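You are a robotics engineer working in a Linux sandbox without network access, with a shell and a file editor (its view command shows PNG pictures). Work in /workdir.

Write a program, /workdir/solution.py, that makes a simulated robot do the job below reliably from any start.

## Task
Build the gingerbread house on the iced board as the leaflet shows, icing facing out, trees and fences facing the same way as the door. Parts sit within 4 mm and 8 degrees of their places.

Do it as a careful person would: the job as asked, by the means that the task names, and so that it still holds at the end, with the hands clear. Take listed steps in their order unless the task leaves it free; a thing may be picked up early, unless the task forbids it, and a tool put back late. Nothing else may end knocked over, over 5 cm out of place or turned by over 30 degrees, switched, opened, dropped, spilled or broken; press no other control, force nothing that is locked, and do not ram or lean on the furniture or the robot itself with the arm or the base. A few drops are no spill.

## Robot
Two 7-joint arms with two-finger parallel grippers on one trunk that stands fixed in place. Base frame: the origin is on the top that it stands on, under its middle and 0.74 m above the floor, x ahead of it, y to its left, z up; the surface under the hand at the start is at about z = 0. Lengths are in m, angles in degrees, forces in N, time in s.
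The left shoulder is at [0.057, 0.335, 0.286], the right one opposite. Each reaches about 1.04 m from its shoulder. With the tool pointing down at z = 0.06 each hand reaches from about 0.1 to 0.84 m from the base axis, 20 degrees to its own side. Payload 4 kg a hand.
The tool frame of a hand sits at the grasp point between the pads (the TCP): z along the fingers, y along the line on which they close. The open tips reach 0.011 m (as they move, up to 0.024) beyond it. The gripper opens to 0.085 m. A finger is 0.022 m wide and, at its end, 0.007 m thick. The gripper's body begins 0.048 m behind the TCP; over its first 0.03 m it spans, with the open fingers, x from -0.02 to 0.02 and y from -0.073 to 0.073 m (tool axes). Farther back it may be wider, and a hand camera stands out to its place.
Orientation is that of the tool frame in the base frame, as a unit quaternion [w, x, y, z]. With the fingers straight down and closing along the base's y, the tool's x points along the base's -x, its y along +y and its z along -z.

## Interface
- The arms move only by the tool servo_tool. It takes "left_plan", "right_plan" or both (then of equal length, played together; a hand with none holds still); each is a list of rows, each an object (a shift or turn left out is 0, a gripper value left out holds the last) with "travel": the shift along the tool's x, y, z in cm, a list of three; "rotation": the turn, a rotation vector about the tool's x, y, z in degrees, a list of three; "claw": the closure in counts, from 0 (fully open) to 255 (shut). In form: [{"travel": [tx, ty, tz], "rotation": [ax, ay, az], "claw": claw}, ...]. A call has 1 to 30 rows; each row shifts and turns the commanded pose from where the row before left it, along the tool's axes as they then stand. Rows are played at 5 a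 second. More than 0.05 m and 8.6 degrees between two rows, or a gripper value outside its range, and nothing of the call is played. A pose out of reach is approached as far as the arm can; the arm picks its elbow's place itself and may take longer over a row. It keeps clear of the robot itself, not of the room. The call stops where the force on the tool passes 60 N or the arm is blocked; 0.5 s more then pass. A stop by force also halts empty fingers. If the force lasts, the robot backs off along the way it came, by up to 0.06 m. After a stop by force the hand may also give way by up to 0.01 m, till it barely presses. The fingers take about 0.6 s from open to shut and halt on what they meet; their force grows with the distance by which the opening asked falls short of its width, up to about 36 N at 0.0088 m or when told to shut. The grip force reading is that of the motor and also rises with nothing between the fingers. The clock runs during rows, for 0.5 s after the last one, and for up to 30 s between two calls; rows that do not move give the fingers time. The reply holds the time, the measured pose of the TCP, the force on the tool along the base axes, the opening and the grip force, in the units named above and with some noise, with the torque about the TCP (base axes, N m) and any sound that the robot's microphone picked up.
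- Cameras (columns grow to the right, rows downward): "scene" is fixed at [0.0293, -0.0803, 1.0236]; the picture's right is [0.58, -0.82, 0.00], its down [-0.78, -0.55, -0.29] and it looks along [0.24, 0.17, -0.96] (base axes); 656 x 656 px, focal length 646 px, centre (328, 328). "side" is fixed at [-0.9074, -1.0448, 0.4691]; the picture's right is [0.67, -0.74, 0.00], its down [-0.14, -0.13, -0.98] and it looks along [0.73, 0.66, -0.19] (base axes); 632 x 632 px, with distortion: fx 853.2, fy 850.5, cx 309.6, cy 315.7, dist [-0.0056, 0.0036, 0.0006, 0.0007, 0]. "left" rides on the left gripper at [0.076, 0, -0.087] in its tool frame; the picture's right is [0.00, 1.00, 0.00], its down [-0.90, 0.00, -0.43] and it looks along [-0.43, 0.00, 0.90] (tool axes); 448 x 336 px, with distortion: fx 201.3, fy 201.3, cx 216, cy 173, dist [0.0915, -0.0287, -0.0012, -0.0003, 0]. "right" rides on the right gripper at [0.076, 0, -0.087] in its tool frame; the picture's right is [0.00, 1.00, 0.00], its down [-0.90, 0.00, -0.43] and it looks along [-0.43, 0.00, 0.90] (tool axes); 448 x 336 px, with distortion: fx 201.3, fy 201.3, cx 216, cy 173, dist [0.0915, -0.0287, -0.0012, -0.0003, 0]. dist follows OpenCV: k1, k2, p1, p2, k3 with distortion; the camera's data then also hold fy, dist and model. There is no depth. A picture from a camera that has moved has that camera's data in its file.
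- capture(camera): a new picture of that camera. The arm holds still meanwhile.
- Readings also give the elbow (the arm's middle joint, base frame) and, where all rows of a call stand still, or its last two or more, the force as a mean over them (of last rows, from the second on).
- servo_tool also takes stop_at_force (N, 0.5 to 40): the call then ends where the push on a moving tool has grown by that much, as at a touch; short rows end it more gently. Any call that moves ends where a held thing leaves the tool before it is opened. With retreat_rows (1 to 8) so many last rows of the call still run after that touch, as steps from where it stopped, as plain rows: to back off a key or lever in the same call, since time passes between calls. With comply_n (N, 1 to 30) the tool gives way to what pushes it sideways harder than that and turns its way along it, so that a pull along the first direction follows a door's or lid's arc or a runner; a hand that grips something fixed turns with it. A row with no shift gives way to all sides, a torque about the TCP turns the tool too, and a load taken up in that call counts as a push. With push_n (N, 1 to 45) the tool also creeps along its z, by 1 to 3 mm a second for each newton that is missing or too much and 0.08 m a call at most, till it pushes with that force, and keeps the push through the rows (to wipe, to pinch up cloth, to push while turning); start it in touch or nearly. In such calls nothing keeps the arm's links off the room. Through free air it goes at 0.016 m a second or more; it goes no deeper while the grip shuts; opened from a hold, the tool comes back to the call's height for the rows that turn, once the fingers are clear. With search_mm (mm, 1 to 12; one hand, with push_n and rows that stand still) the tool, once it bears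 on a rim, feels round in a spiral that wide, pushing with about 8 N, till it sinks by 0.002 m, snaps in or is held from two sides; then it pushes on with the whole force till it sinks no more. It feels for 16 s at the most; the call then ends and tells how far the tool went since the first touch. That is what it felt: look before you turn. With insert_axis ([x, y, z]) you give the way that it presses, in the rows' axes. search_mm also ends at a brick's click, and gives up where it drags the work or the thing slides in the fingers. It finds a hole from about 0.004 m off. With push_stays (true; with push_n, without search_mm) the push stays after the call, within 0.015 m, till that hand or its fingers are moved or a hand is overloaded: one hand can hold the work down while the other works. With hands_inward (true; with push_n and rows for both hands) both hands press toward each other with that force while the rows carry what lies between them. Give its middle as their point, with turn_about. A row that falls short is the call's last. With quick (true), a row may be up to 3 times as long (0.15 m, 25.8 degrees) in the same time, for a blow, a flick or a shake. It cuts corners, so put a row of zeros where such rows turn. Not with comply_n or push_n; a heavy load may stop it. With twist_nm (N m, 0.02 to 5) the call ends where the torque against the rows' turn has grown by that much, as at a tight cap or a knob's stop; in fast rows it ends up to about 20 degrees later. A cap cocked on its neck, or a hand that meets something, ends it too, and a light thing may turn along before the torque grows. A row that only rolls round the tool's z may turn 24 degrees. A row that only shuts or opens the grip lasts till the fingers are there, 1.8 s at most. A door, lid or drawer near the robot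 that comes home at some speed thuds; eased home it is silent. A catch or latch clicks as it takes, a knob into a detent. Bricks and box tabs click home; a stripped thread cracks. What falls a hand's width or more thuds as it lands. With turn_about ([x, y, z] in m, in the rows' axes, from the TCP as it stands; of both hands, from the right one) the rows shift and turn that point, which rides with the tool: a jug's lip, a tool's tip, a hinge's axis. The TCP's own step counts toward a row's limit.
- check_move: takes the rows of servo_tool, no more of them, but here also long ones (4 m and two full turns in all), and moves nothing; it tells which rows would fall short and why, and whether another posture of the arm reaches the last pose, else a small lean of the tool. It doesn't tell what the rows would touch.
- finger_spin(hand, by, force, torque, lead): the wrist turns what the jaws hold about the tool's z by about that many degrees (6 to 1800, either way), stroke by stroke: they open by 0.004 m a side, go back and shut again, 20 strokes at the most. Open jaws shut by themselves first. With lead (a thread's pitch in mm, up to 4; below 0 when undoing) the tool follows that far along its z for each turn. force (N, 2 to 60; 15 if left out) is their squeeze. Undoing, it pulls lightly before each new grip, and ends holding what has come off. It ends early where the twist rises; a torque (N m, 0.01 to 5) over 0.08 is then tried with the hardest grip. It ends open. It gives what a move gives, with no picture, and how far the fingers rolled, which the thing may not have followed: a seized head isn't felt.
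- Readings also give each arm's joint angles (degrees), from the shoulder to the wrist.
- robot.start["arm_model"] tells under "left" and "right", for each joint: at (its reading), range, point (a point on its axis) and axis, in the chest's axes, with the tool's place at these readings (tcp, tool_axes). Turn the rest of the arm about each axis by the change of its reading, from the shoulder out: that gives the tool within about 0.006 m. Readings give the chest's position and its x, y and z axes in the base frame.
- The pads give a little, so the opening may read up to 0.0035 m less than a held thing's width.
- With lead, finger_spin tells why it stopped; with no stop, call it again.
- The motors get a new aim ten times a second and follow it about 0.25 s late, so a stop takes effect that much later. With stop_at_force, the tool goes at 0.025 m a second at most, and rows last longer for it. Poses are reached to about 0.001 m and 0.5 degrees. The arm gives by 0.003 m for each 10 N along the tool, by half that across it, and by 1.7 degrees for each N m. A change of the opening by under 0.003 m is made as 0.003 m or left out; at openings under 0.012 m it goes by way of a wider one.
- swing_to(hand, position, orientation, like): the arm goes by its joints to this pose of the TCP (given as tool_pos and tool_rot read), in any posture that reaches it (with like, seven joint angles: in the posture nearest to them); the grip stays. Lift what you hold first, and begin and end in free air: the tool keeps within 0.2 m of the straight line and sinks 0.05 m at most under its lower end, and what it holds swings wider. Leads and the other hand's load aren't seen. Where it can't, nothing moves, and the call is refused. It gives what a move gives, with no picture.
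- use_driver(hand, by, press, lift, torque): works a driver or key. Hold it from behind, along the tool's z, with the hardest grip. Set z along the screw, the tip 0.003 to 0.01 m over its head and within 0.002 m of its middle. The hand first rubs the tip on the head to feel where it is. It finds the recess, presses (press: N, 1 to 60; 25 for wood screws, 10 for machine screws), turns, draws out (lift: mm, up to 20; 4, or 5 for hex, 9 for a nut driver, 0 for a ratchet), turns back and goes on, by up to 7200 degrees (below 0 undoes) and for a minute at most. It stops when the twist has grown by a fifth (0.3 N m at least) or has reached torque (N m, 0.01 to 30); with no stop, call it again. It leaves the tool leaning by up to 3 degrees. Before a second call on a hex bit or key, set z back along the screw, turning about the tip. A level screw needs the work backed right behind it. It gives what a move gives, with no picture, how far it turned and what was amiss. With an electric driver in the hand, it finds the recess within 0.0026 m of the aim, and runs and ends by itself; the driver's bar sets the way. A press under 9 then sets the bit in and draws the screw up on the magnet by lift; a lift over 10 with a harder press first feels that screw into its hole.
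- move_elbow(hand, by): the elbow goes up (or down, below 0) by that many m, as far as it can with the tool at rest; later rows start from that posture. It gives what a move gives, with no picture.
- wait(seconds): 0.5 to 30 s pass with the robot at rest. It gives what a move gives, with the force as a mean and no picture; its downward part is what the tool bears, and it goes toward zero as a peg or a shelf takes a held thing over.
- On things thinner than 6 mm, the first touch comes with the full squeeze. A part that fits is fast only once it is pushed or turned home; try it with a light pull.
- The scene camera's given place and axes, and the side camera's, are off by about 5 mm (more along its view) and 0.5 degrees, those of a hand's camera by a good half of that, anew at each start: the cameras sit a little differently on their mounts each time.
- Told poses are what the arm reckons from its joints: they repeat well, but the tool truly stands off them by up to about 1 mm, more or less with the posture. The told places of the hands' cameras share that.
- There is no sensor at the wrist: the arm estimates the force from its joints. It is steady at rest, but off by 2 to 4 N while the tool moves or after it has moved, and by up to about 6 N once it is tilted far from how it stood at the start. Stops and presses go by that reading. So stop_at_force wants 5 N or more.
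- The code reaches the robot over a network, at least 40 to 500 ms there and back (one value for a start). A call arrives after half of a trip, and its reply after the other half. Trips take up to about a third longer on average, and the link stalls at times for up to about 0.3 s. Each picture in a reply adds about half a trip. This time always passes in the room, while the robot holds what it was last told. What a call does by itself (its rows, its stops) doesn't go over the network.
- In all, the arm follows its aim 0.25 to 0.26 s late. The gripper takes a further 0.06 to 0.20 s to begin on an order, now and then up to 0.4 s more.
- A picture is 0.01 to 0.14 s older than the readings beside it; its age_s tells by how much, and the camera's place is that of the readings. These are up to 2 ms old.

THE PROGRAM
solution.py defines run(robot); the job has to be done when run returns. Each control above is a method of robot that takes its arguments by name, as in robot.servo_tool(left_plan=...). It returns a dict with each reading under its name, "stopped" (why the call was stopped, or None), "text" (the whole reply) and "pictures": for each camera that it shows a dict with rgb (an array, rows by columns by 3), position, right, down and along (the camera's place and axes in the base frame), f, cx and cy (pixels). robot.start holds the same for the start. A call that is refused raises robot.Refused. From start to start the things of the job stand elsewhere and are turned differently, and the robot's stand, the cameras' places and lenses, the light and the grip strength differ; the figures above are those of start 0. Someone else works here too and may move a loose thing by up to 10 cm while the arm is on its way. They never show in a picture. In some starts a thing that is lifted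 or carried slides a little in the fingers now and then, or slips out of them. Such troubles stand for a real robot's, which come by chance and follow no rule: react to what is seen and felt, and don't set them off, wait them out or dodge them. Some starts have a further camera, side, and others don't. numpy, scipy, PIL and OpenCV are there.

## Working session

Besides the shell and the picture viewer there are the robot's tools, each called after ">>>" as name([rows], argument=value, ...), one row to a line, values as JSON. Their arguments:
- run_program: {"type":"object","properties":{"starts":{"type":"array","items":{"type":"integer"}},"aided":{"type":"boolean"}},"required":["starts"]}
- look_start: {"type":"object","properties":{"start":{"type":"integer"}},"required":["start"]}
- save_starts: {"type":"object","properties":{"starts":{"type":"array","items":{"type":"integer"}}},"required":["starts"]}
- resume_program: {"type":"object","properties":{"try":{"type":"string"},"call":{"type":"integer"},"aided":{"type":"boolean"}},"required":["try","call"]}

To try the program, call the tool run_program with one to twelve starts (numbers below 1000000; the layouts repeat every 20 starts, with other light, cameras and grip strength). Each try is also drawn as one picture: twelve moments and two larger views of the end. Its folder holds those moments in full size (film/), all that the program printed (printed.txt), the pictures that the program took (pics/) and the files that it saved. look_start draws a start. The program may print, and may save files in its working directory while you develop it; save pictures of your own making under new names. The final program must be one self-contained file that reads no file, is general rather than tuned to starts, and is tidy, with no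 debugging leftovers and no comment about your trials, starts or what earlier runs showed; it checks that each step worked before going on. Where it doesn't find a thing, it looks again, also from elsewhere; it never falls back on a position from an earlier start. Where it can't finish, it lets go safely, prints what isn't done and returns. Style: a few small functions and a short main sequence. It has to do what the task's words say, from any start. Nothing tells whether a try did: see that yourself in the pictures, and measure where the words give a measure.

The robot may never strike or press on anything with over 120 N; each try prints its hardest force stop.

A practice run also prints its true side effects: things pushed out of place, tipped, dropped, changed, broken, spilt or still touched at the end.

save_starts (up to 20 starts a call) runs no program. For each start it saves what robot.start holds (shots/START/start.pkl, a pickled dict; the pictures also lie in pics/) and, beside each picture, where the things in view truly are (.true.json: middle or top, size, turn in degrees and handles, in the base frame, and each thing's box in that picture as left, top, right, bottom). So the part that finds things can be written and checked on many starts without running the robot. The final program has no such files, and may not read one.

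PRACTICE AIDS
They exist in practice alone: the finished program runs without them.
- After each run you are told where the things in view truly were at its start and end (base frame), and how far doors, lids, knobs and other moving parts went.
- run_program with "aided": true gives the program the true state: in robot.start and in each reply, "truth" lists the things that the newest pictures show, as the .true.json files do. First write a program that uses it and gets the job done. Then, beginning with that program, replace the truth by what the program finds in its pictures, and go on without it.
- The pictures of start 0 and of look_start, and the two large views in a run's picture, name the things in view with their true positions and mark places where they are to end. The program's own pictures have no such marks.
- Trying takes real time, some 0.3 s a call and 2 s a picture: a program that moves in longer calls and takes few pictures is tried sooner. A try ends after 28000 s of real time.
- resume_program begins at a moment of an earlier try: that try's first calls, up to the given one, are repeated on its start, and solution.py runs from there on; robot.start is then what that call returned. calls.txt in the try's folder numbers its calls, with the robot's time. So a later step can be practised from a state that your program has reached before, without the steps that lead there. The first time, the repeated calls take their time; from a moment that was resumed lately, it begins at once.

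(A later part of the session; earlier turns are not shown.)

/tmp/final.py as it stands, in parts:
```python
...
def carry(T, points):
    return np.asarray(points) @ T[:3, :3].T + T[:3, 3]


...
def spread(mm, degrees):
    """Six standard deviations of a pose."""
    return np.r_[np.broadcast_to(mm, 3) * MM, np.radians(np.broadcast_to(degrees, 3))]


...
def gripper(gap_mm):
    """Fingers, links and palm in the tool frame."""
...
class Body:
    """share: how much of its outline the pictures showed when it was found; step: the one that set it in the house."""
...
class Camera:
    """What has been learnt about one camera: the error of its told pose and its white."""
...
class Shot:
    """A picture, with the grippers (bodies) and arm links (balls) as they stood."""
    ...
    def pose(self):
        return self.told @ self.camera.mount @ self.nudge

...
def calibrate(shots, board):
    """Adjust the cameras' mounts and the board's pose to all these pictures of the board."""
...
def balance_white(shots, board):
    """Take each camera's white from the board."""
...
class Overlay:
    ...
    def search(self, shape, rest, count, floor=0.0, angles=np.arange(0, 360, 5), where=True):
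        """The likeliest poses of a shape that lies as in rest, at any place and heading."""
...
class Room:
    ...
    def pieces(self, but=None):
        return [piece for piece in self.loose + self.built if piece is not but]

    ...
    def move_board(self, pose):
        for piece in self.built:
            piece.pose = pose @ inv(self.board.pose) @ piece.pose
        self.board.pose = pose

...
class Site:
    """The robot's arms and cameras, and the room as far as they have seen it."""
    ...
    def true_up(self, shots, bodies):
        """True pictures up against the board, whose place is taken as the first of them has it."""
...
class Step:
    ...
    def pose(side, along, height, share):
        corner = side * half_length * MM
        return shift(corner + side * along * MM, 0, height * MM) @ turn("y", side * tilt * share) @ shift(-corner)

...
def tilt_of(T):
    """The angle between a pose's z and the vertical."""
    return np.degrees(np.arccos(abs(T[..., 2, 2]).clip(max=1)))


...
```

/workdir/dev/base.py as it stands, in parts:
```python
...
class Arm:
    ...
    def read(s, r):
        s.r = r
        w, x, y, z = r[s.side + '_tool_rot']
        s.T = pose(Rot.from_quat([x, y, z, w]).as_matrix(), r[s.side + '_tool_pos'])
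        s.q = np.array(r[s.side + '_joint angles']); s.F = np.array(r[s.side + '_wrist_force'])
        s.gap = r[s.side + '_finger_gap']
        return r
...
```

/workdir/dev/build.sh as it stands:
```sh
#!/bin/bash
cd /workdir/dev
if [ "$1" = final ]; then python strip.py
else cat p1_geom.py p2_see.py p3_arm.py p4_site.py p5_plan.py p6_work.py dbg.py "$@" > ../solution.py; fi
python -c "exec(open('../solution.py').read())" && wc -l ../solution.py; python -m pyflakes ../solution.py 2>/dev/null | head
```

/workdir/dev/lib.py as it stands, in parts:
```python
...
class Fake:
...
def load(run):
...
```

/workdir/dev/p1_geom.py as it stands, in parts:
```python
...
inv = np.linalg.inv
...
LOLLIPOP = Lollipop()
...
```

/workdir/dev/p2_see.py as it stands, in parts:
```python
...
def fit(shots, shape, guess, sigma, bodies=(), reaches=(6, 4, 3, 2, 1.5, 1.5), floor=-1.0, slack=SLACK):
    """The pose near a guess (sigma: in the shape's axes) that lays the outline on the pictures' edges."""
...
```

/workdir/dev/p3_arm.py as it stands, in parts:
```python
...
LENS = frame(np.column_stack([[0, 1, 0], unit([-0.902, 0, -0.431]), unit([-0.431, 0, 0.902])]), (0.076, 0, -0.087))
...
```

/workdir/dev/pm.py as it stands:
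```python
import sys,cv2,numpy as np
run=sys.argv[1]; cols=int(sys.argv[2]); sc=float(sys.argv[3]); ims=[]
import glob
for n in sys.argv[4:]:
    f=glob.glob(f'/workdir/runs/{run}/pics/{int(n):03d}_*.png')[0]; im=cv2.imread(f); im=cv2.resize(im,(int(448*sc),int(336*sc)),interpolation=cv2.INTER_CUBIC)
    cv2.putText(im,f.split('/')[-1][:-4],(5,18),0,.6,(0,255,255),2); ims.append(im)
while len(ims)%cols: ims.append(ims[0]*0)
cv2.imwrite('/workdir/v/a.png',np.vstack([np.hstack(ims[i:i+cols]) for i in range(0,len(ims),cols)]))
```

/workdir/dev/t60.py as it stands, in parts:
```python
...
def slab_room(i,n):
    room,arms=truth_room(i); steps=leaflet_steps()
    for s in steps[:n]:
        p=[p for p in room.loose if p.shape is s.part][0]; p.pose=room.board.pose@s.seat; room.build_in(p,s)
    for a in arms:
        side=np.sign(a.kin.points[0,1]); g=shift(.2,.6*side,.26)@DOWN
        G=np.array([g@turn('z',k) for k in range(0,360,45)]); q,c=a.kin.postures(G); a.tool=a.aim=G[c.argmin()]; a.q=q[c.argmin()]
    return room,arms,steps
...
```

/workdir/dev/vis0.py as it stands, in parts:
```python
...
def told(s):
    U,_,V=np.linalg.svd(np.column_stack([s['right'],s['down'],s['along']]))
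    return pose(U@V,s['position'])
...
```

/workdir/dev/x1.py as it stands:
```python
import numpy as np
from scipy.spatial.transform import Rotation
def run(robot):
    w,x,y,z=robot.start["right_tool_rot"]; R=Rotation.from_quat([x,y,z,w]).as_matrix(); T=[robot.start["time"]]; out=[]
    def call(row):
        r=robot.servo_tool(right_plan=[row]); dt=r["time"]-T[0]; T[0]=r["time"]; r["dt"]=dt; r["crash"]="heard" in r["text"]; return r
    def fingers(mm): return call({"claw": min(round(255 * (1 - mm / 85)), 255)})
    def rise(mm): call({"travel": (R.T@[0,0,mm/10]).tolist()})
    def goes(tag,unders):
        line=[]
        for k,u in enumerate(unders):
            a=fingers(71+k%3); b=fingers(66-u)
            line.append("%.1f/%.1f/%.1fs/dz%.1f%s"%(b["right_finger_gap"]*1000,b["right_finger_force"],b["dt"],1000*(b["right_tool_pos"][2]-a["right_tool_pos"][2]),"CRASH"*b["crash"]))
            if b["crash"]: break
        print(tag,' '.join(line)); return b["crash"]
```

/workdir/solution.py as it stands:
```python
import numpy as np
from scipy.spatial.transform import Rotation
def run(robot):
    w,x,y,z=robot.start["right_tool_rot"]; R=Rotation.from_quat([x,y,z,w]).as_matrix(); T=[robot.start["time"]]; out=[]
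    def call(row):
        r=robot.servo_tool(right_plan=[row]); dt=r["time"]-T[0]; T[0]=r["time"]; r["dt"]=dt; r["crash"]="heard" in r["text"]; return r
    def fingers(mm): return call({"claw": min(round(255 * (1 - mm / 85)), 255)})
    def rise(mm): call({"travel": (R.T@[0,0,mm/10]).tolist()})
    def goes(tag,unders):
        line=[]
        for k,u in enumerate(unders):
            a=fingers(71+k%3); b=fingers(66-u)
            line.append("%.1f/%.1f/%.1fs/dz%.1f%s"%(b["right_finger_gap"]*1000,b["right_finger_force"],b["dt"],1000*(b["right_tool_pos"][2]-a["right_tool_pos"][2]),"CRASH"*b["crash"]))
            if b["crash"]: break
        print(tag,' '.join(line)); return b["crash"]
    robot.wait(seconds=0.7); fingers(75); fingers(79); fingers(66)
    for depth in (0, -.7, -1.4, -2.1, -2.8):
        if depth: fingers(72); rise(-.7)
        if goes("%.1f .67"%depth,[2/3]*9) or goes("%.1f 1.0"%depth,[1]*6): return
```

```bash
cd /workdir/dev; python - <<'EOF'
import glob,re,numpy as np
out={}
for f in sorted(glob.glob('../runs/0[2-5]*/say.txt')):
    step=None
    for l in open(f):
        if 'STEP' in l: step=l.split('STEP ')[1].split()[-1]
        m=re.search(r'\[(around|shut)\] \[([^\]]*)\]',l)
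        if m:
            v=np.array(m[2].split(),float)
            if m[1]=='around': a=v
            else: out.setdefault(step,[]).append((a[2],v[2]-a[2]))
for k,v in out.items(): v=np.array(v); print(k,len(v),'around z',np.percentile(v[:,0],[0,5,50,95,100]).round(1),'change',np.percentile(v[:,1],[0,2,5,10,50,95,100]).round(1))
EOF
grep -B12 -A3 "heard: crash" ../runs/033_start50/say.txt | cut -c1-190
cp x1.py ../solution.py; cat >> ../solution.py <<'EOF'
    def z(tag,r): print(tag,"z %.1f gap %.1f"%(r["right_tool_pos"][2]*1000,r["right_finger_gap"]*1000),r["right_wrist_force"],r["right_finger_force"],(r["stopped"] or "")[:30])
    def down(mm,n,**k): return robot.servo_tool(right_plan=[{"travel":(R.T@[0,0,-mm/10/n]).tolist()}]*n,**k)
    z("shut",fingers(71))
    for mm in (2,4,6):
        z("down %d"%mm,down(mm,3)); z("up",down(-mm-3,2)); z("back",down(3,2))
    for f in (6,10):
        r=down(7,4,stop_at_force=f); z("stop %d"%f,r); z("up",down(-5,2))
    print([ (fingers(g)["right_tool_pos"][2]) for g in (71,65.33)*10])
EOF
```

```text
gable 97 around z [-0.6 -0.2  0.3  0.7  0.8] change [-1.  -0.8 -0.5 -0.3  0.   0.3  0.5]
wall 94 around z [-0.7 -0.5  0.1  0.8  1.2] change [-1.1 -1.  -0.7 -0.4  0.   0.3  0.4]
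slab 100 around z [-0.7 -0.4  0.2  0.7  1. ] change [-0.9 -0.8 -0.7 -0.6  0.   0.3  0.5]
chimney 47 around z [-0.8 -0.4  0.2  0.7  0.9] change [-1.1 -1.1 -0.9 -0.9 -0.1  0.4  0.7]
tree 94 around z [-0.6 -0.4  0.1  0.7  1. ] change [-1.1 -1.  -0.8 -0.5  0.   0.3  0.7]
lollipop 87 around z [-2.2 -0.5  0.2  0.7  0.9] change [-1.1 -1.  -0.9 -0.7 -0.2  0.2  2.3]
fence 86 around z [-1.1 -0.7  0.1  0.7  1. ] change [-1.  -0.8 -0.8 -0.6  0.   0.4  1.2]
None 3 around z [-0.1  0.   1.   1.1  1.1] change [-1.3 -1.3 -1.2 -1.2 -0.7 -0.3 -0.3]
1190 #552 p139     at [-0.4  0.4  0.6] ypr [-0.2 -0.2  0.1] F [-2.7, -1.2, 4.6] grip 2.6
1193 #556 p141   board [-0.1  0.   0. ] ypr [-0. -0. -0.] [('64/64', '[0.2 0.  0.3] ypr [-0. -0. -0.]'), ('132/132', '[-0.8  0.  -0.1] ypr [-0.1 -0.  -0. ]')]
1193 #556 p141   regard fence [-0.1 -0.6 -0.1] ypr [ 0.3  0.1 -0.7] 84/101 err [-0.2 -0.5  2. ] tilt 0
1193 #556 p141   PLACED left fence 0.8 mm 0.7 deg [-0.5 -0.2  0.6] ypr [ 0.2 -0.  -0.7]
1193 #556 p141   TRUE ga[-1  0  1]/0 ga[ 0 -1  1]/0 wa[0 0 0]/0 wa[-1  0  0]/0 ro[0 1 0]/40 ro[ 0 -2  0]/40 ch[0 0 0]/1 tr[ 0 -1  0]/0 tr[0 0 0]/0 lo[0 0 0]/0 fe[0 1 0]/0
1193 #556 p141 STEP right fence
1208 #563 p142   refit fence [ 1.1 -0.6  0. ] ypr [-0.6 -0.  -0. ] 50/55 err [1.6 0.6 0.2] tilt 0
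1208 #563 p142   face False icing 0.81 red 0.00
1208 #563 p142   plan left cost 7.7 tilt 0 [ 0.   0.  46.9] ypr [  0.   0. 180.] [66. 55.  1. 60. -1. 65. 38.] [ 59.  35.   3. 100.   2.  48.  32.]
1247 #572 p143   refit fence [-1.1 -0.   0. ] ypr [ 0.9 -0.  -0. ] 52/65 err [1.1 1.3 0.2] tilt 0
1250 #573 p143     [around] [-0.6 -0.   0.7] ypr [-0.1 -0.2 -0.1] F=[-1.3, -1.8, 1.3] gap=22.7 grip=0.1
1254 #576 p143     pinch 0.0006666666666666666 0.0072 0.1
1256 #578 p143   !! left None ['heard: crash']
1256 #578 p143     pinch 0.001 0.0061 0.0
1259 #580 p143     pinch 0.001 0.0061 0.2
1261 #582 p143     pinch 0.001 0.0061 0.1
```

>>> resume_program(try="063_start157", call=319)

```text
start 157: the program ran to its end; ended at 580 s after 34 calls; force stops 0; side effects: none; picture: runs/067_start157/film.png
truly, at the start (base frame, m): iced board middle [0.361, -0.039, 0.009], turned 90.0 degrees; door gable middle [0.436, 0.171, 0.059], turned -95.0 degrees; window gable middle [0.447, 0.311, 0.059], turned -95.0 degrees; gingerbread wall middle [0.387, 0.316, 0.038], turned -95.0 degrees; biscuit tree middle [0.336, -0.202, 0.041], turned -87.0 degrees; biscuit fence middle [0.278, -0.233, 0.025], turned -87.0 degrees; gingerbread wall middle [0.376, 0.176, 0.038], turned -95.0 degrees; biscuit tree middle [0.34, -0.278, 0.041], turned -87.0 degrees; biscuit fence middle [0.283, -0.333, 0.025], turned -87.0 degrees; red lollipop middle [0.186, -0.069, 0.008], turned -96.0 degrees; roof slab middle [0.252, 0.349, 0.012], turned -40.0 degrees; roof slab middle [0.145, 0.097, 0.012], turned 172.0 degrees; biscuit chimney middle [0.423, -0.343, 0.019], turned 70.0 degrees; biscuit rack middle [0.412, 0.244, 0.009], turned -95.0 degrees; gingerbread leaflet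 middle [0.599, 0.007, 0.133], turned -87.0 degrees; biscuit rack middle [0.31, -0.282, 0.009], turned -87.0 degrees
truly, at the end (base frame, m): iced board middle [0.361, -0.039, 0.009], turned 90.0 degrees; door gable middle [0.371, -0.04, 0.059], turned 89.0 degrees; window gable middle [0.281, -0.038, 0.059], turned -90.0 degrees; biscuit tree middle [0.336, -0.202, 0.041], turned -87.0 degrees; biscuit fence middle [0.278, -0.233, 0.025], turned -87.0 degrees; gingerbread wall middle [0.326, -0.081, 0.038], turned 0.0 degrees; biscuit tree middle [0.34, -0.278, 0.041], turned -87.0 degrees; biscuit fence middle [0.283, -0.333, 0.025], turned -87.0 degrees; red lollipop middle [0.186, -0.069, 0.008], turned -96.0 degrees; roof slab middle [0.252, 0.349, 0.012], turned -40.0 degrees; roof slab middle [0.327, -0.073, 0.098], turned 89.0 degrees; biscuit chimney middle [0.423, -0.343, 0.019], turned 70.0 degrees; biscuit rack middle [0.412, 0.244, 0.009], turned -95.0 degrees
shut z 20.2 gap 70.7 [1.8, -0.1, -0.1] 0.0 
down 2 z 19.7 gap 70.7 [1.3, -0.7, 2.0] 0.2 
up z 24.0 gap 70.7 [0.9, -0.8, -0.7] 0.1 
back z 20.9 gap 70.7 [1.3, -0.2, 0.1] 0.0 
down 4 z 19.4 gap 71.1 [-0.1, -2.4, 5.0] 0.6 
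up z 23.6 gap 70.7 [1.4, 0.0, -1.7] 0.1 
back z 20.7 gap 70.7 [1.2, -0.4, -1.1] 0.0 
down 6 z 19.1 gap 71.1 [-0.2, -2.7, 4.1] 1.5 
up z 23.8 gap 70.7 [0.6, 0.1, -1.4] 0.0 
back z 20.8 gap 70.7 [0.6, 1.8, -0.3] 0.0 
stop 6 z 19.5 gap 70.7 [0.2, 0.6, 0.5] 0.0 stopped in row 4 (right hand):
up z 24.1 gap 70.7 [0.9, 1.8, -1.4] 0.0 
stop 10 z 19.3 gap 71.1 [0.0, -0.4, 2.6] 1.2 
up z 22.7 gap 70.7 [0.7, 1.0, -0.3] 0.0 
[0.0225, 0.0225, 0.0224, 0.0224, 0.0224, 0.0223, 0.0223, 0.0222, 0.0222, 0.022, 0.022, 0.0219, 0.0219, 0.0218, 0.0218, 0.0217, 0.0228, 0.0227, 0.0227, 0.0226]
```

```bash
cd /workdir/dev; ./build.sh final; python - <<'EOF'
import io,contextlib,sys
with contextlib.redirect_stdout(io.StringIO()): import ps
n=0
for r in ps.rows:
    if r[3] and r[1] and 'slab' not in r[1]:
        n+=sum(abs(c[0]-.667)<.01 for c in r[3])
        if max(c[2] for c in r[3])>5.2: print(r[0],r[1],r[2],' '.join('%.2f:%.1f/%.1f'%c for c in r[3]))
print(n,'closes at 0.67')
EOF
ls ../runs/063_start155/pics/*.png | sed 's/.*\///; s/.png//' | tail -88 | tr '\n' ' '
```

```text
1912 ../solution.py
015_start5 door gable left 0.00:7.0/5.8
015_start5 window gable left 0.00:7.0/5.6
015_start5 left wall right 0.00:7.0/6.6
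015_start5 right wall left 0.00:7.0/5.8
015_start6 door gable left 0.00:7.5/28.6
020_start2 left wall left 0.67:7.2/0.2 1.00:7.2/0.6 1.33:6.8/20.5
020_start3 right wall left 0.67:7.1/0.1 1.00:6.8/0.7 1.33:6.8/18.8
022_start2 right tree left 0.67:7.2/0.1 1.00:6.8/0.6 1.33:6.8/19.8
026_start30 left tree right 0.67:7.3/0.0 1.00:6.9/0.4 1.33:6.9/19.5
029_start27 door gable right 0.67:7.0/0.4 1.00:6.7/1.6 1.33:7.8/29.6
029_start34 left tree right 0.67:7.2/0.2 1.00:6.7/1.1 1.33:6.7/24.4
041_start56 right wall left 0.67:7.2/5.4
607 closes at 0.67
511_right 514_left 515_right 523_right 528_right 545_right 546_left 548_right 549_left 555_right 556_left 558_right 559_left 562_right 563_left 573_right 579_right 588_left 592_left 596_left 598_left 600_left 602_left 604_left 609_right 613_right 615_right 617_right 619_right 621_right 623_right 625_scene 627_right 633_right 641_left 645_left 649_left 651_left 653_left 655_left 658_left 662_right 666_right 668_right 670_right 672_right 674_right 676_right 678_scene 680_right 686_right 707_right 708_left 710_right 711_left 717_right 718_left 720_right 721_left 724_right 725_left 732_right 742_left 755_left 756_right 758_left 759_right 766_left 767_right 769_left 770_right 773_left 774_right 784_right 793_left 810_left 811_right 813_left 814_right 820_left 821_right 823_left 824_right 827_left 828_right 836_right 838_right 842_right 
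```

View /workdir/runs/063_start155/film.png

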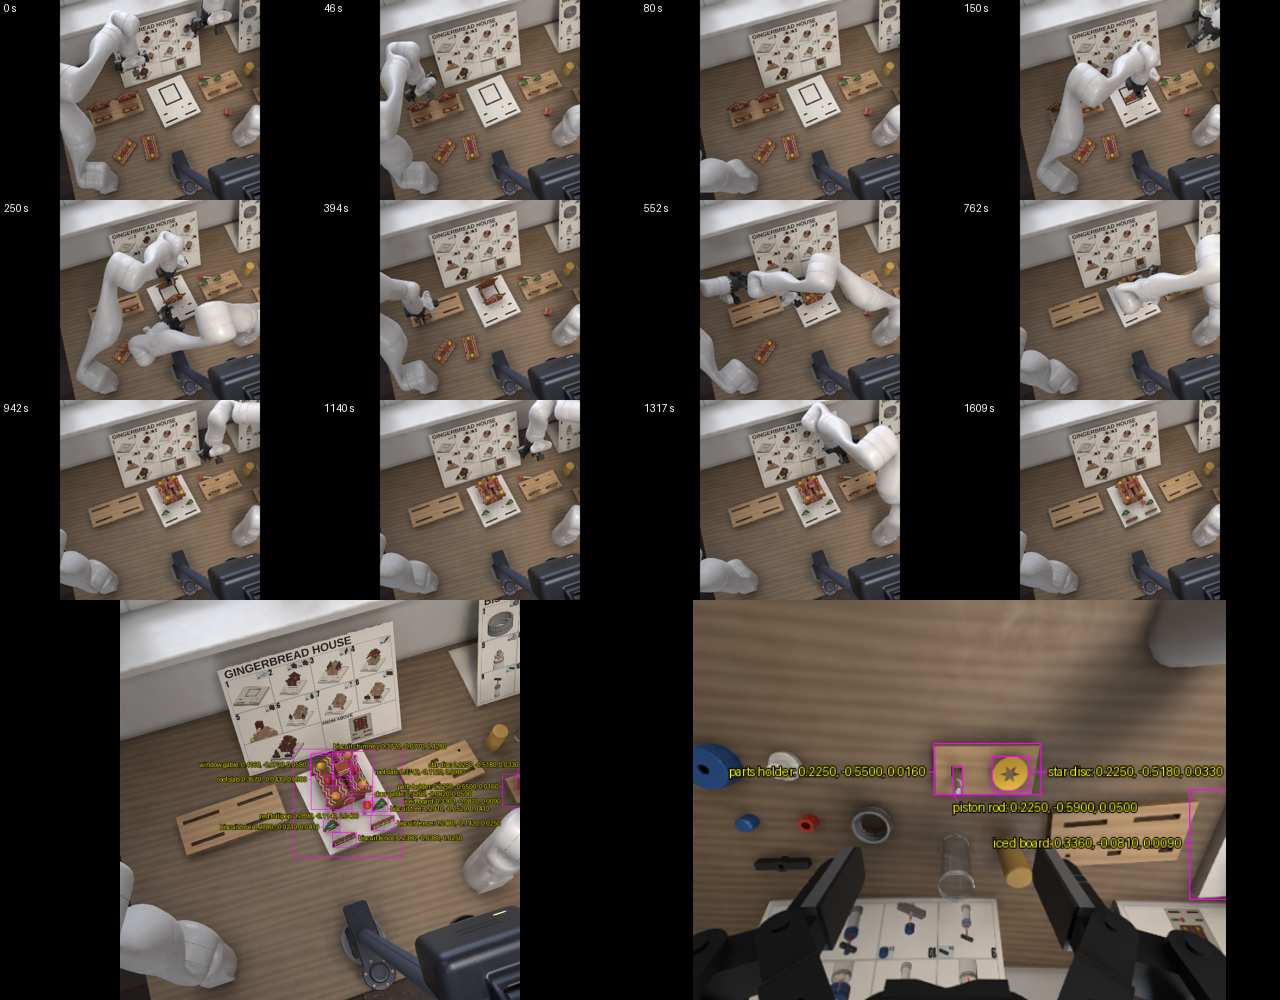

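```bash
cd /workdir/dev; python pm.py 063_start155 3 1 579 633 686 720 721 724 725 836 838 842 823 824
```

```text
(no output)
```

View /workdir/v/a.png

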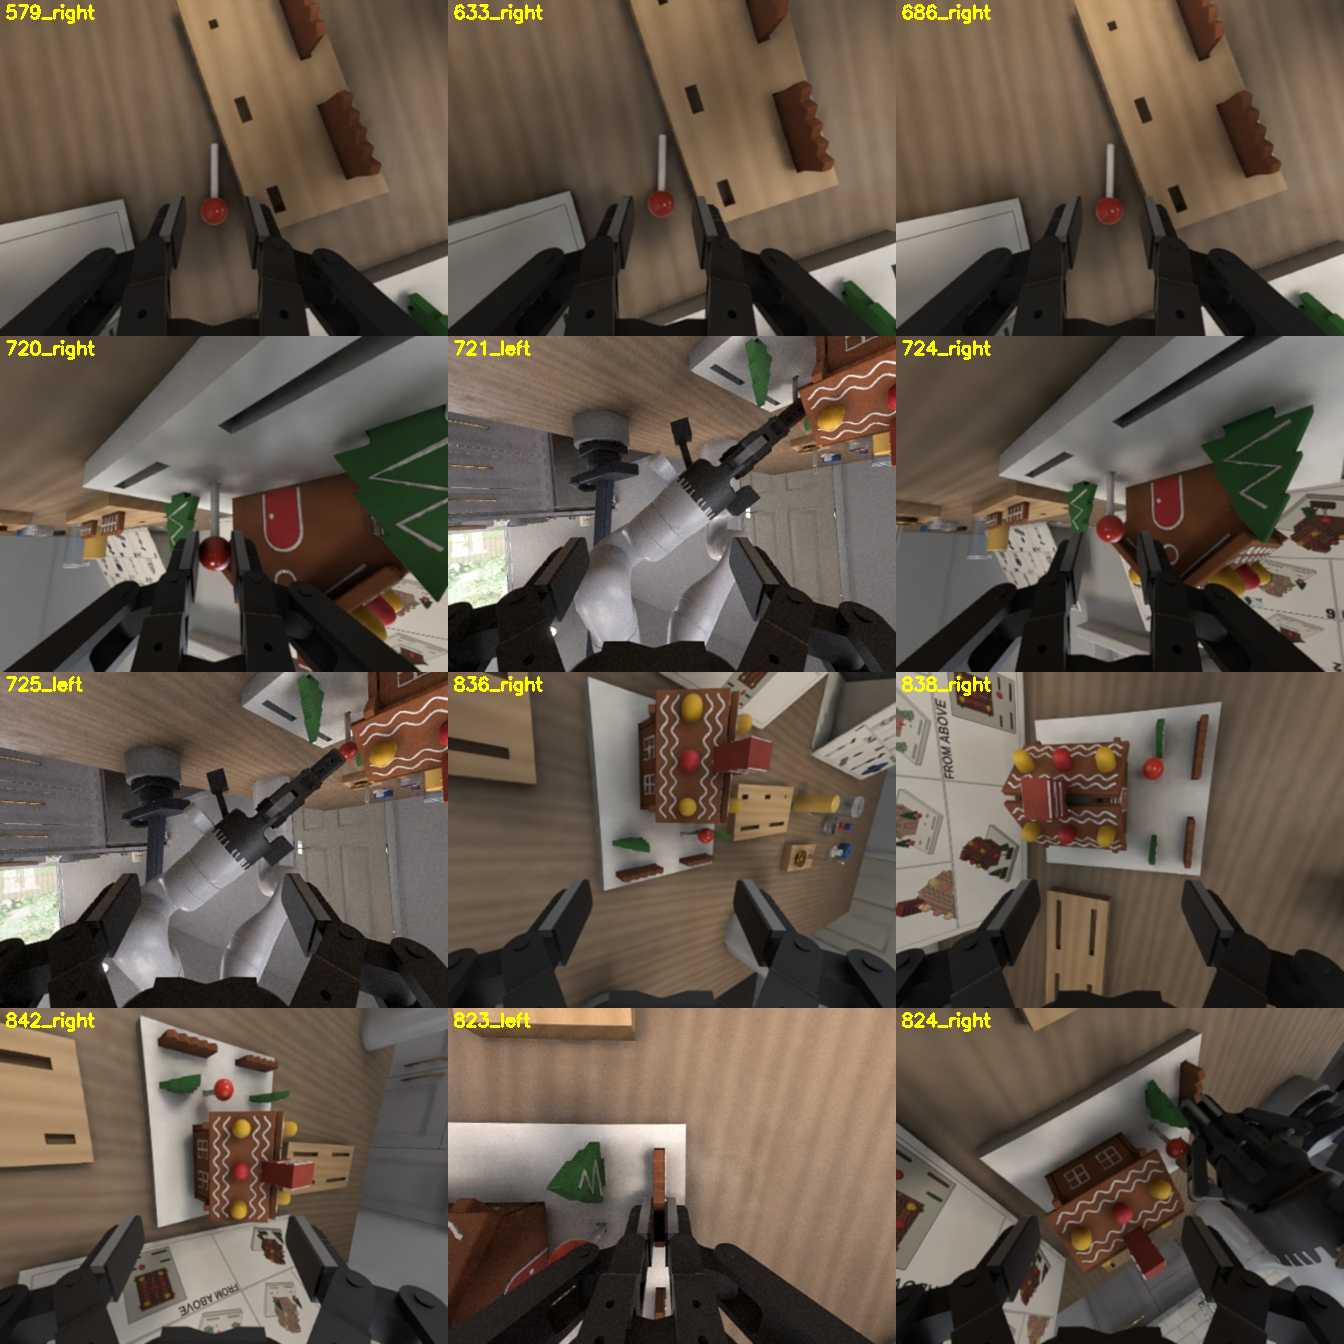

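```bash
cd /workdir/dev; sed -n '655,787p' ../runs/063_start155/calls.txt | awk '{printf "%s:%s:%s ",$1,$2,substr($4,1,2)}'; cat > ../solution.py <<'EOF'
def run(robot):
    for k in range(3):
        r = robot.capture(camera="scene")
        print(r["time"], [t for t in r["truth"] + robot.start.get("truth", []) if "lolli" in t["name"] or "board" in t["name"]][:2])
        robot.wait(seconds=20)
EOF
```

```text
655:1368.8:ca 656:1369.0:ca 657:1370.4:se 658:1370.5:ca 659:1370.9:ca 660:1372.1:se 661:1375.5:se 662:1375.7:ca 663:1375.9:ca 664:1378.2:sw 665:1380.2:sw 666:1381.8:se 667:1387.2:sw 668:1388.3:se 669:1388.4:ca 670:1405.7:se 671:1409.5:sw 672:1413.2:sw 673:1414.7:se 674:1416.2:se 675:1420.0:sw 676:1423.3:sw 677:1426.2:sw 678:1428.9:se 679:1429.0:ca 680:1431.3:se 681:1432.4:se 682:1433.4:se 683:1434.4:se 684:1436.1:se 685:1437.6:se 686:1441.3:sw 687:1442.7:se 688:1444.1:se 689:1450.4:sw 690:1455.6:sw 691:1456.6:se 692:1456.7:ca 693:1456.9:ca 694:1458.8:se 695:1458.9:ca 696:1459.1:ca 697:1460.1:se 698:1461.0:se 699:1461.8:se 700:1462.6:se 701:1465.2:se 702:1465.3:ca 703:1465.5:ca 704:1466.9:se 705:1467.1:ca 706:1467.3:ca 707:1468.5:se 708:1469.7:se 709:1469.9:ca 710:1470.1:ca 711:1472.2:se 712:1474.7:sw 713:1479.5:sw 714:1480.8:se 715:1483.4:se 716:1485.7:sw 717:1487.8:sw 718:1491.4:sw 719:1493.6:se 720:1493.8:ca 721:1503.4:se 722:1505.7:sw 723:1506.7:se 724:1508.3:se 725:1511.7:sw 726:1514.8:sw 727:1517.4:sw 728:1520.0:se 729:1520.2:ca 730:1522.5:se 731:1523.7:se 732:1524.8:se 733:1525.8:se 734:1526.8:se 735:1527.8:se 736:1528.9:se 737:1529.9:se 738:1531.5:se 739:1533.2:se 740:1536.7:sw 741:1538.1:se 742:1541.8:sw 743:1544.0:sw 744:1545.0:se 745:1545.2:ca 746:1545.3:ca 747:1547.2:se 748:1547.3:ca 749:1547.5:ca 750:1548.5:se 751:1549.4:se 752:1550.2:se 753:1551.1:se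 754:1553.7:se 755:1553.8:ca 756:1554.0:ca 757:1555.4:se 758:1555.6:ca 759:1555.8:ca 760:1557.0:se 761:1558.2:se 762:1558.4:ca 763:1558.6:ca 764:1560.6:se 765:1563.4:sw 766:1565.9:sw 767:1568.5:sw 768:1570.2:se 769:1574.8:sw 770:1576.1:se 771:1576.2:ca 772:1580.7:sw 773:1580.8:ca 774:1582.2:se 775:1587.5:sw 776:1588.8:se 777:1588.9:ca 778:1601.0:se 779:1602.6:se 780:1604.0:sw 781:1606.5:sw 782:1608.5:sw 
```

>>> resume_program(try="063_start155", call=787, aided=true)

```text
refused: call: 1 to 782 in that try
```

>>> resume_program(try="063_start155", call=782, aided=true)

```text
start 155: the program crashed; ended at 1612 s after 1 calls; force stops 0; side effects: none; picture: runs/068_start155/film.png
truly, at the start (base frame, m): iced board middle [0.336, -0.081, 0.009], turned -84.0 degrees; door gable middle [0.413, 0.135, 0.059], turned -88.0 degrees; window gable middle [0.408, 0.275, 0.059], turned -88.0 degrees; gingerbread wall middle [0.348, 0.273, 0.038], turned -88.0 degrees; biscuit tree middle [0.363, -0.258, 0.041], turned -86.0 degrees; biscuit fence middle [0.305, -0.29, 0.025], turned -86.0 degrees; gingerbread wall middle [0.353, 0.133, 0.038], turned -88.0 degrees; biscuit tree middle [0.368, -0.333, 0.041], turned -86.0 degrees; biscuit fence middle [0.312, -0.39, 0.025], turned -86.0 degrees; red lollipop middle [0.406, -0.283, 0.008], turned -153.0 degrees; roof slab middle [0.17, 0.221, 0.012], turned -142.0 degrees; roof slab middle [0.149, 0.101, 0.012], turned -95.0 degrees; biscuit chimney middle [0.188, -0.312, 0.019], turned 147.0 degrees; gingerbread leaflet middle [0.579, -0.08, 0.133], turned -90.0 degrees; biscuit rack middle [0.38, 0.204, 0.009], turned -88.0 degrees; biscuit rack middle [0.338, -0.338, 0.009], turned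 -86.0 degrees
truly, at the end (base frame, m): iced board middle [0.336, -0.081, 0.009], turned -84.0 degrees; door gable middle [0.326, -0.082, 0.059], turned -84.0 degrees; window gable middle [0.416, -0.073, 0.059], turned 95.0 degrees; gingerbread wall middle [0.375, -0.119, 0.038], turned 6.0 degrees; biscuit tree middle [0.278, -0.021, 0.041], turned -84.0 degrees; biscuit fence middle [0.237, -0.039, 0.025], turned -84.0 degrees; gingerbread wall middle [0.367, -0.037, 0.038], turned -174.0 degrees; biscuit tree middle [0.291, -0.152, 0.041], turned -84.0 degrees; biscuit fence middle [0.248, -0.142, 0.025], turned -84.0 degrees; red lollipop middle [0.303, -0.115, 0.046], turned 131.0 degrees; roof slab middle [0.375, -0.112, 0.098], turned 95.0 degrees; roof slab middle [0.367, -0.043, 0.098], turned -85.0 degrees; biscuit chimney middle [0.372, -0.078, 0.128], turned 95.0 degrees; piston rod middle [0.225, -0.59, 0.05], turned -90.0 degrees; star disc middle [0.225, -0.518, 0.033], turned -90.0 degrees; parts holder middle [0.225, -0.55, 0.016], turned -90.0 degrees
Traceback (most recent call last):
  File "solution.py", line 4, in run
    print(r["time"], [t for t in r["truth"] + robot.start.get("truth", []) if "lolli" in t["name"] or "board" in t["name"]][:2])
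          ~^^^^^^^^
KeyError: 'time'
```

>>> resume_program(try="063_start155", call=663, aided=true)

```text
start 155: the program crashed; ended at 1376 s after 1 calls; force stops 0; side effects: none; picture: runs/069_start155/film.png
truly, at the start (base frame, m): iced board middle [0.336, -0.081, 0.009], turned -84.0 degrees; door gable middle [0.413, 0.135, 0.059], turned -88.0 degrees; window gable middle [0.408, 0.275, 0.059], turned -88.0 degrees; gingerbread wall middle [0.348, 0.273, 0.038], turned -88.0 degrees; biscuit tree middle [0.363, -0.258, 0.041], turned -86.0 degrees; biscuit fence middle [0.305, -0.29, 0.025], turned -86.0 degrees; gingerbread wall middle [0.353, 0.133, 0.038], turned -88.0 degrees; biscuit tree middle [0.368, -0.333, 0.041], turned -86.0 degrees; biscuit fence middle [0.312, -0.39, 0.025], turned -86.0 degrees; red lollipop middle [0.406, -0.283, 0.008], turned -153.0 degrees; roof slab middle [0.17, 0.221, 0.012], turned -142.0 degrees; roof slab middle [0.149, 0.101, 0.012], turned -95.0 degrees; biscuit chimney middle [0.188, -0.312, 0.019], turned 147.0 degrees; gingerbread leaflet middle [0.579, -0.08, 0.133], turned -90.0 degrees; biscuit rack middle [0.38, 0.204, 0.009], turned -88.0 degrees; biscuit rack middle [0.338, -0.338, 0.009], turned -86.0 degrees
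truly, at the end (base frame, m): iced board middle [0.336, -0.081, 0.009], turned -84.0 degrees; door gable middle [0.326, -0.081, 0.059], turned -85.0 degrees; window gable middle [0.416, -0.073, 0.059], turned 95.0 degrees; gingerbread wall middle [0.375, -0.119, 0.038], turned 6.0 degrees; biscuit tree middle [0.278, -0.02, 0.041], turned -84.0 degrees; biscuit fence middle [0.301, -0.291, 0.025], turned -84.0 degrees; gingerbread wall middle [0.367, -0.036, 0.038], turned -174.0 degrees; biscuit tree middle [0.291, -0.152, 0.041], turned -84.0 degrees; biscuit fence middle [0.31, -0.39, 0.025], turned -84.0 degrees; red lollipop middle [0.303, -0.115, 0.046], turned 130.0 degrees; roof slab middle [0.374, -0.111, 0.098], turned 95.0 degrees; roof slab middle [0.367, -0.043, 0.098], turned -85.0 degrees; biscuit chimney middle [0.372, -0.077, 0.128], turned 95.0 degrees; biscuit rack middle [0.38, 0.204, 0.009], turned -88.0 degrees; biscuit rack middle [0.335, -0.337, 0.009], turned -84.0 degrees; gingerbread leaflet middle [0.579, -0.08, 0.133], turned -90.0 degrees
Traceback (most recent call last):
  File "solution.py", line 4, in run
    print(r["time"], [t for t in r["truth"] + robot.start.get("truth", []) if "lolli" in t["name"] or "board" in t["name"]][:2])
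          ~^^^^^^^^
KeyError: 'time'
```

```bash
cd /workdir/dev; ./build.sh final; cat > t155.py <<'EOF'
exec(open('t60.py').read().split('\nif __name__')[0])
from PIL import Image
def study(run,groups,early=None):
    i=int(run.split('start')[1])%20
    room,arms,steps=slab_room(i,10); lol=room.built[-1]
    cam={k:Camera(spread(3,.4)) for k in ('left','right')}
    def shots(ns,gap=85):
        out=[]
        for n in ns:
            f=glob.glob(f'/workdir/runs/{run}/pics/{n:03d}_*.png')[0]; tag=f[:-4].split('_')[-1]; d=json.load(open(f[:-3]+'json')); d['rgb']=np.array(Image.open(f))[...,:3]
            s=Shot(d,cam[tag],[],np.zeros((0,4))); s.hands=[Body(gripper(gap),s.told@inv(LENS))]; out.append(s)
        return out
    fs=sorted(glob.glob(f'/workdir/runs/{run}/pics/*.png')); k=[j for j,f in enumerate(fs) if 'scene' in f][2]
    S=shots([int(f.split('/')[-1][:3]) for f in fs[k+1:k+15]])
    b=calibrate(S,room.board.pose); balance_white(S,b); room.move_board(b)
    site=Site(Fake(i)); site.room=room
    global say; say=lambda *a:None
    for ns in groups:
        S=shots(ns,30 if len(ns)==2 else 85)
        try: site.true_up(S,room.pieces())
        except Trouble: print(ns,'no board'); continue
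        seat=room.board.pose@steps[9].seat
        for sig in (spread(2,3),spread(1.5,[3,1,1]),spread(.3,6)):
            m=fit(S,LOLLIPOP,seat,sig,room.pieces(lol),floor=room.icing); o=inv(seat)@m.pose
            print(ns,'%d/%d'%(m.met,m.due),'foot',o[:3,3]*1000,'mid',(carry(o,LOLLIPOP.middle)-LOLLIPOP.middle)*1000,'ball',(carry(o,LOLLIPOP.ball)-LOLLIPOP.ball)*1000,'tilt %.1f'%tilt_of(o))
if __name__=='__main__':
    study('063_start155',[(720,721),(724,725),(755,756),(773,774),(810,811),(827,828),(836,838,842)])
EOF
python t155.py; grep -h "TRUE" ../runs/0[2-5]*/say.txt | grep -o "lo\[[^]]*\]/[0-9.]*" | awk -F/ '{print $2}' | sort -n | uniq -c
```

```text
1912 ../solution.py
(720, 721) 60/77 foot [ 0.3  -0.16  0.63] mid [-0.   -0.2   0.63] ball [-0.21 -0.22  0.63] tilt 0.5
(720, 721) 61/77 foot [ 0.16 -0.27  0.61] mid [ 0.02 -0.18  0.61] ball [-0.08 -0.12  0.61] tilt 0.3
(720, 721) 56/77 foot [0.36 0.06 0.09] mid [ 0.02 -0.07  0.09] ball [-0.21 -0.16  0.09] tilt 0.6
(724, 725) 65/74 foot [ 0.28 -0.49 -0.22] mid [ 0.38  0.17 -0.22] ball [ 0.46  0.62 -0.23] tilt 1.1
(724, 725) 65/74 foot [ 0.3  -0.46 -0.18] mid [ 0.34  0.14 -0.18] ball [ 0.36  0.55 -0.19] tilt 1.0
(724, 725) 67/76 foot [ 0.11 -0.57 -0.02] mid [ 0.06  0.01 -0.03] ball [ 0.03  0.4  -0.03] tilt 1.0
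(755, 756) 19/26 foot [ 0.25  0.13 -0.72] mid [ 0.15  0.36 -0.72] ball [ 0.08  0.52 -0.72] tilt 0.4
(755, 756) 19/26 foot [ 0.21  0.11 -0.46] mid [ 0.15  0.29 -0.46] ball [ 0.12  0.41 -0.46] tilt 0.3
(755, 756) 19/27 foot [ 0.02 -0.37 -0.02] mid [ 0.05  0.02 -0.02] ball [ 0.07  0.28 -0.03] tilt 0.6
(773, 774) 19/27 foot [ 0.23 -0.51 -1.91] mid [-0.08  0.14 -1.92] ball [-0.3   0.59 -1.92] tilt 1.2
(773, 774) 18/27 foot [ 0.05 -0.52 -1.17] mid [-0.12  0.01 -1.17] ball [-0.24  0.38 -1.18] tilt 0.9
(773, 774) 17/27 foot [ 0.48 -0.35 -0.05] mid [ 0.01 -0.02 -0.05] ball [-0.31  0.2  -0.05] tilt 1.0
(810, 811) 56/56 foot [-0.11 -0.31  0.14] mid [-0.19 -0.54  0.14] ball [-0.25 -0.71  0.13] tilt 0.4
(810, 811) 56/56 foot [-0.17 -0.32  0.14] mid [-0.21 -0.54  0.14] ball [-0.23 -0.69  0.14] tilt 0.4
(810, 811) 53/55 foot [0.8  0.53 0.05] mid [ 0.05 -0.11  0.03] ball [-0.47 -0.55  0.02] tilt 1.7
(827, 828) 44/54 foot [-1.13 -0.24 -2.45] mid [-0.84  0.63 -2.46] ball [-0.64  1.22 -2.47] tilt 1.6
(827, 828) 44/54 foot [-0.82 -0.08 -2.2 ] mid [-0.7   0.62 -2.21] ball [-0.62  1.1  -2.21] tilt 1.2
(827, 828) 48/58 foot [-5.08 -2.38  0.91] mid [-0.01  0.28  0.42] ball [3.45 2.11 0.09] tilt 9.7
(836, 838, 842) 76/79 foot [ 2.83  0.79 -0.41] mid [ 3.31  2.71 -0.47] ball [ 3.64  4.02 -0.51] tilt 3.4
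(836, 838, 842) 76/79 foot [ 3.05  0.75 -0.49] mid [ 3.28  2.65 -0.54] ball [ 3.43  3.95 -0.58] tilt 3.2
(836, 838, 842) 55/90 foot [-5.22 -4.78  1.52] mid [0.16 0.25 0.71] ball [3.83 3.69 0.16] tilt 12.6
     97 0
      8 1
      1 2
      1 3
      9 4
      7 5
      4 6
```

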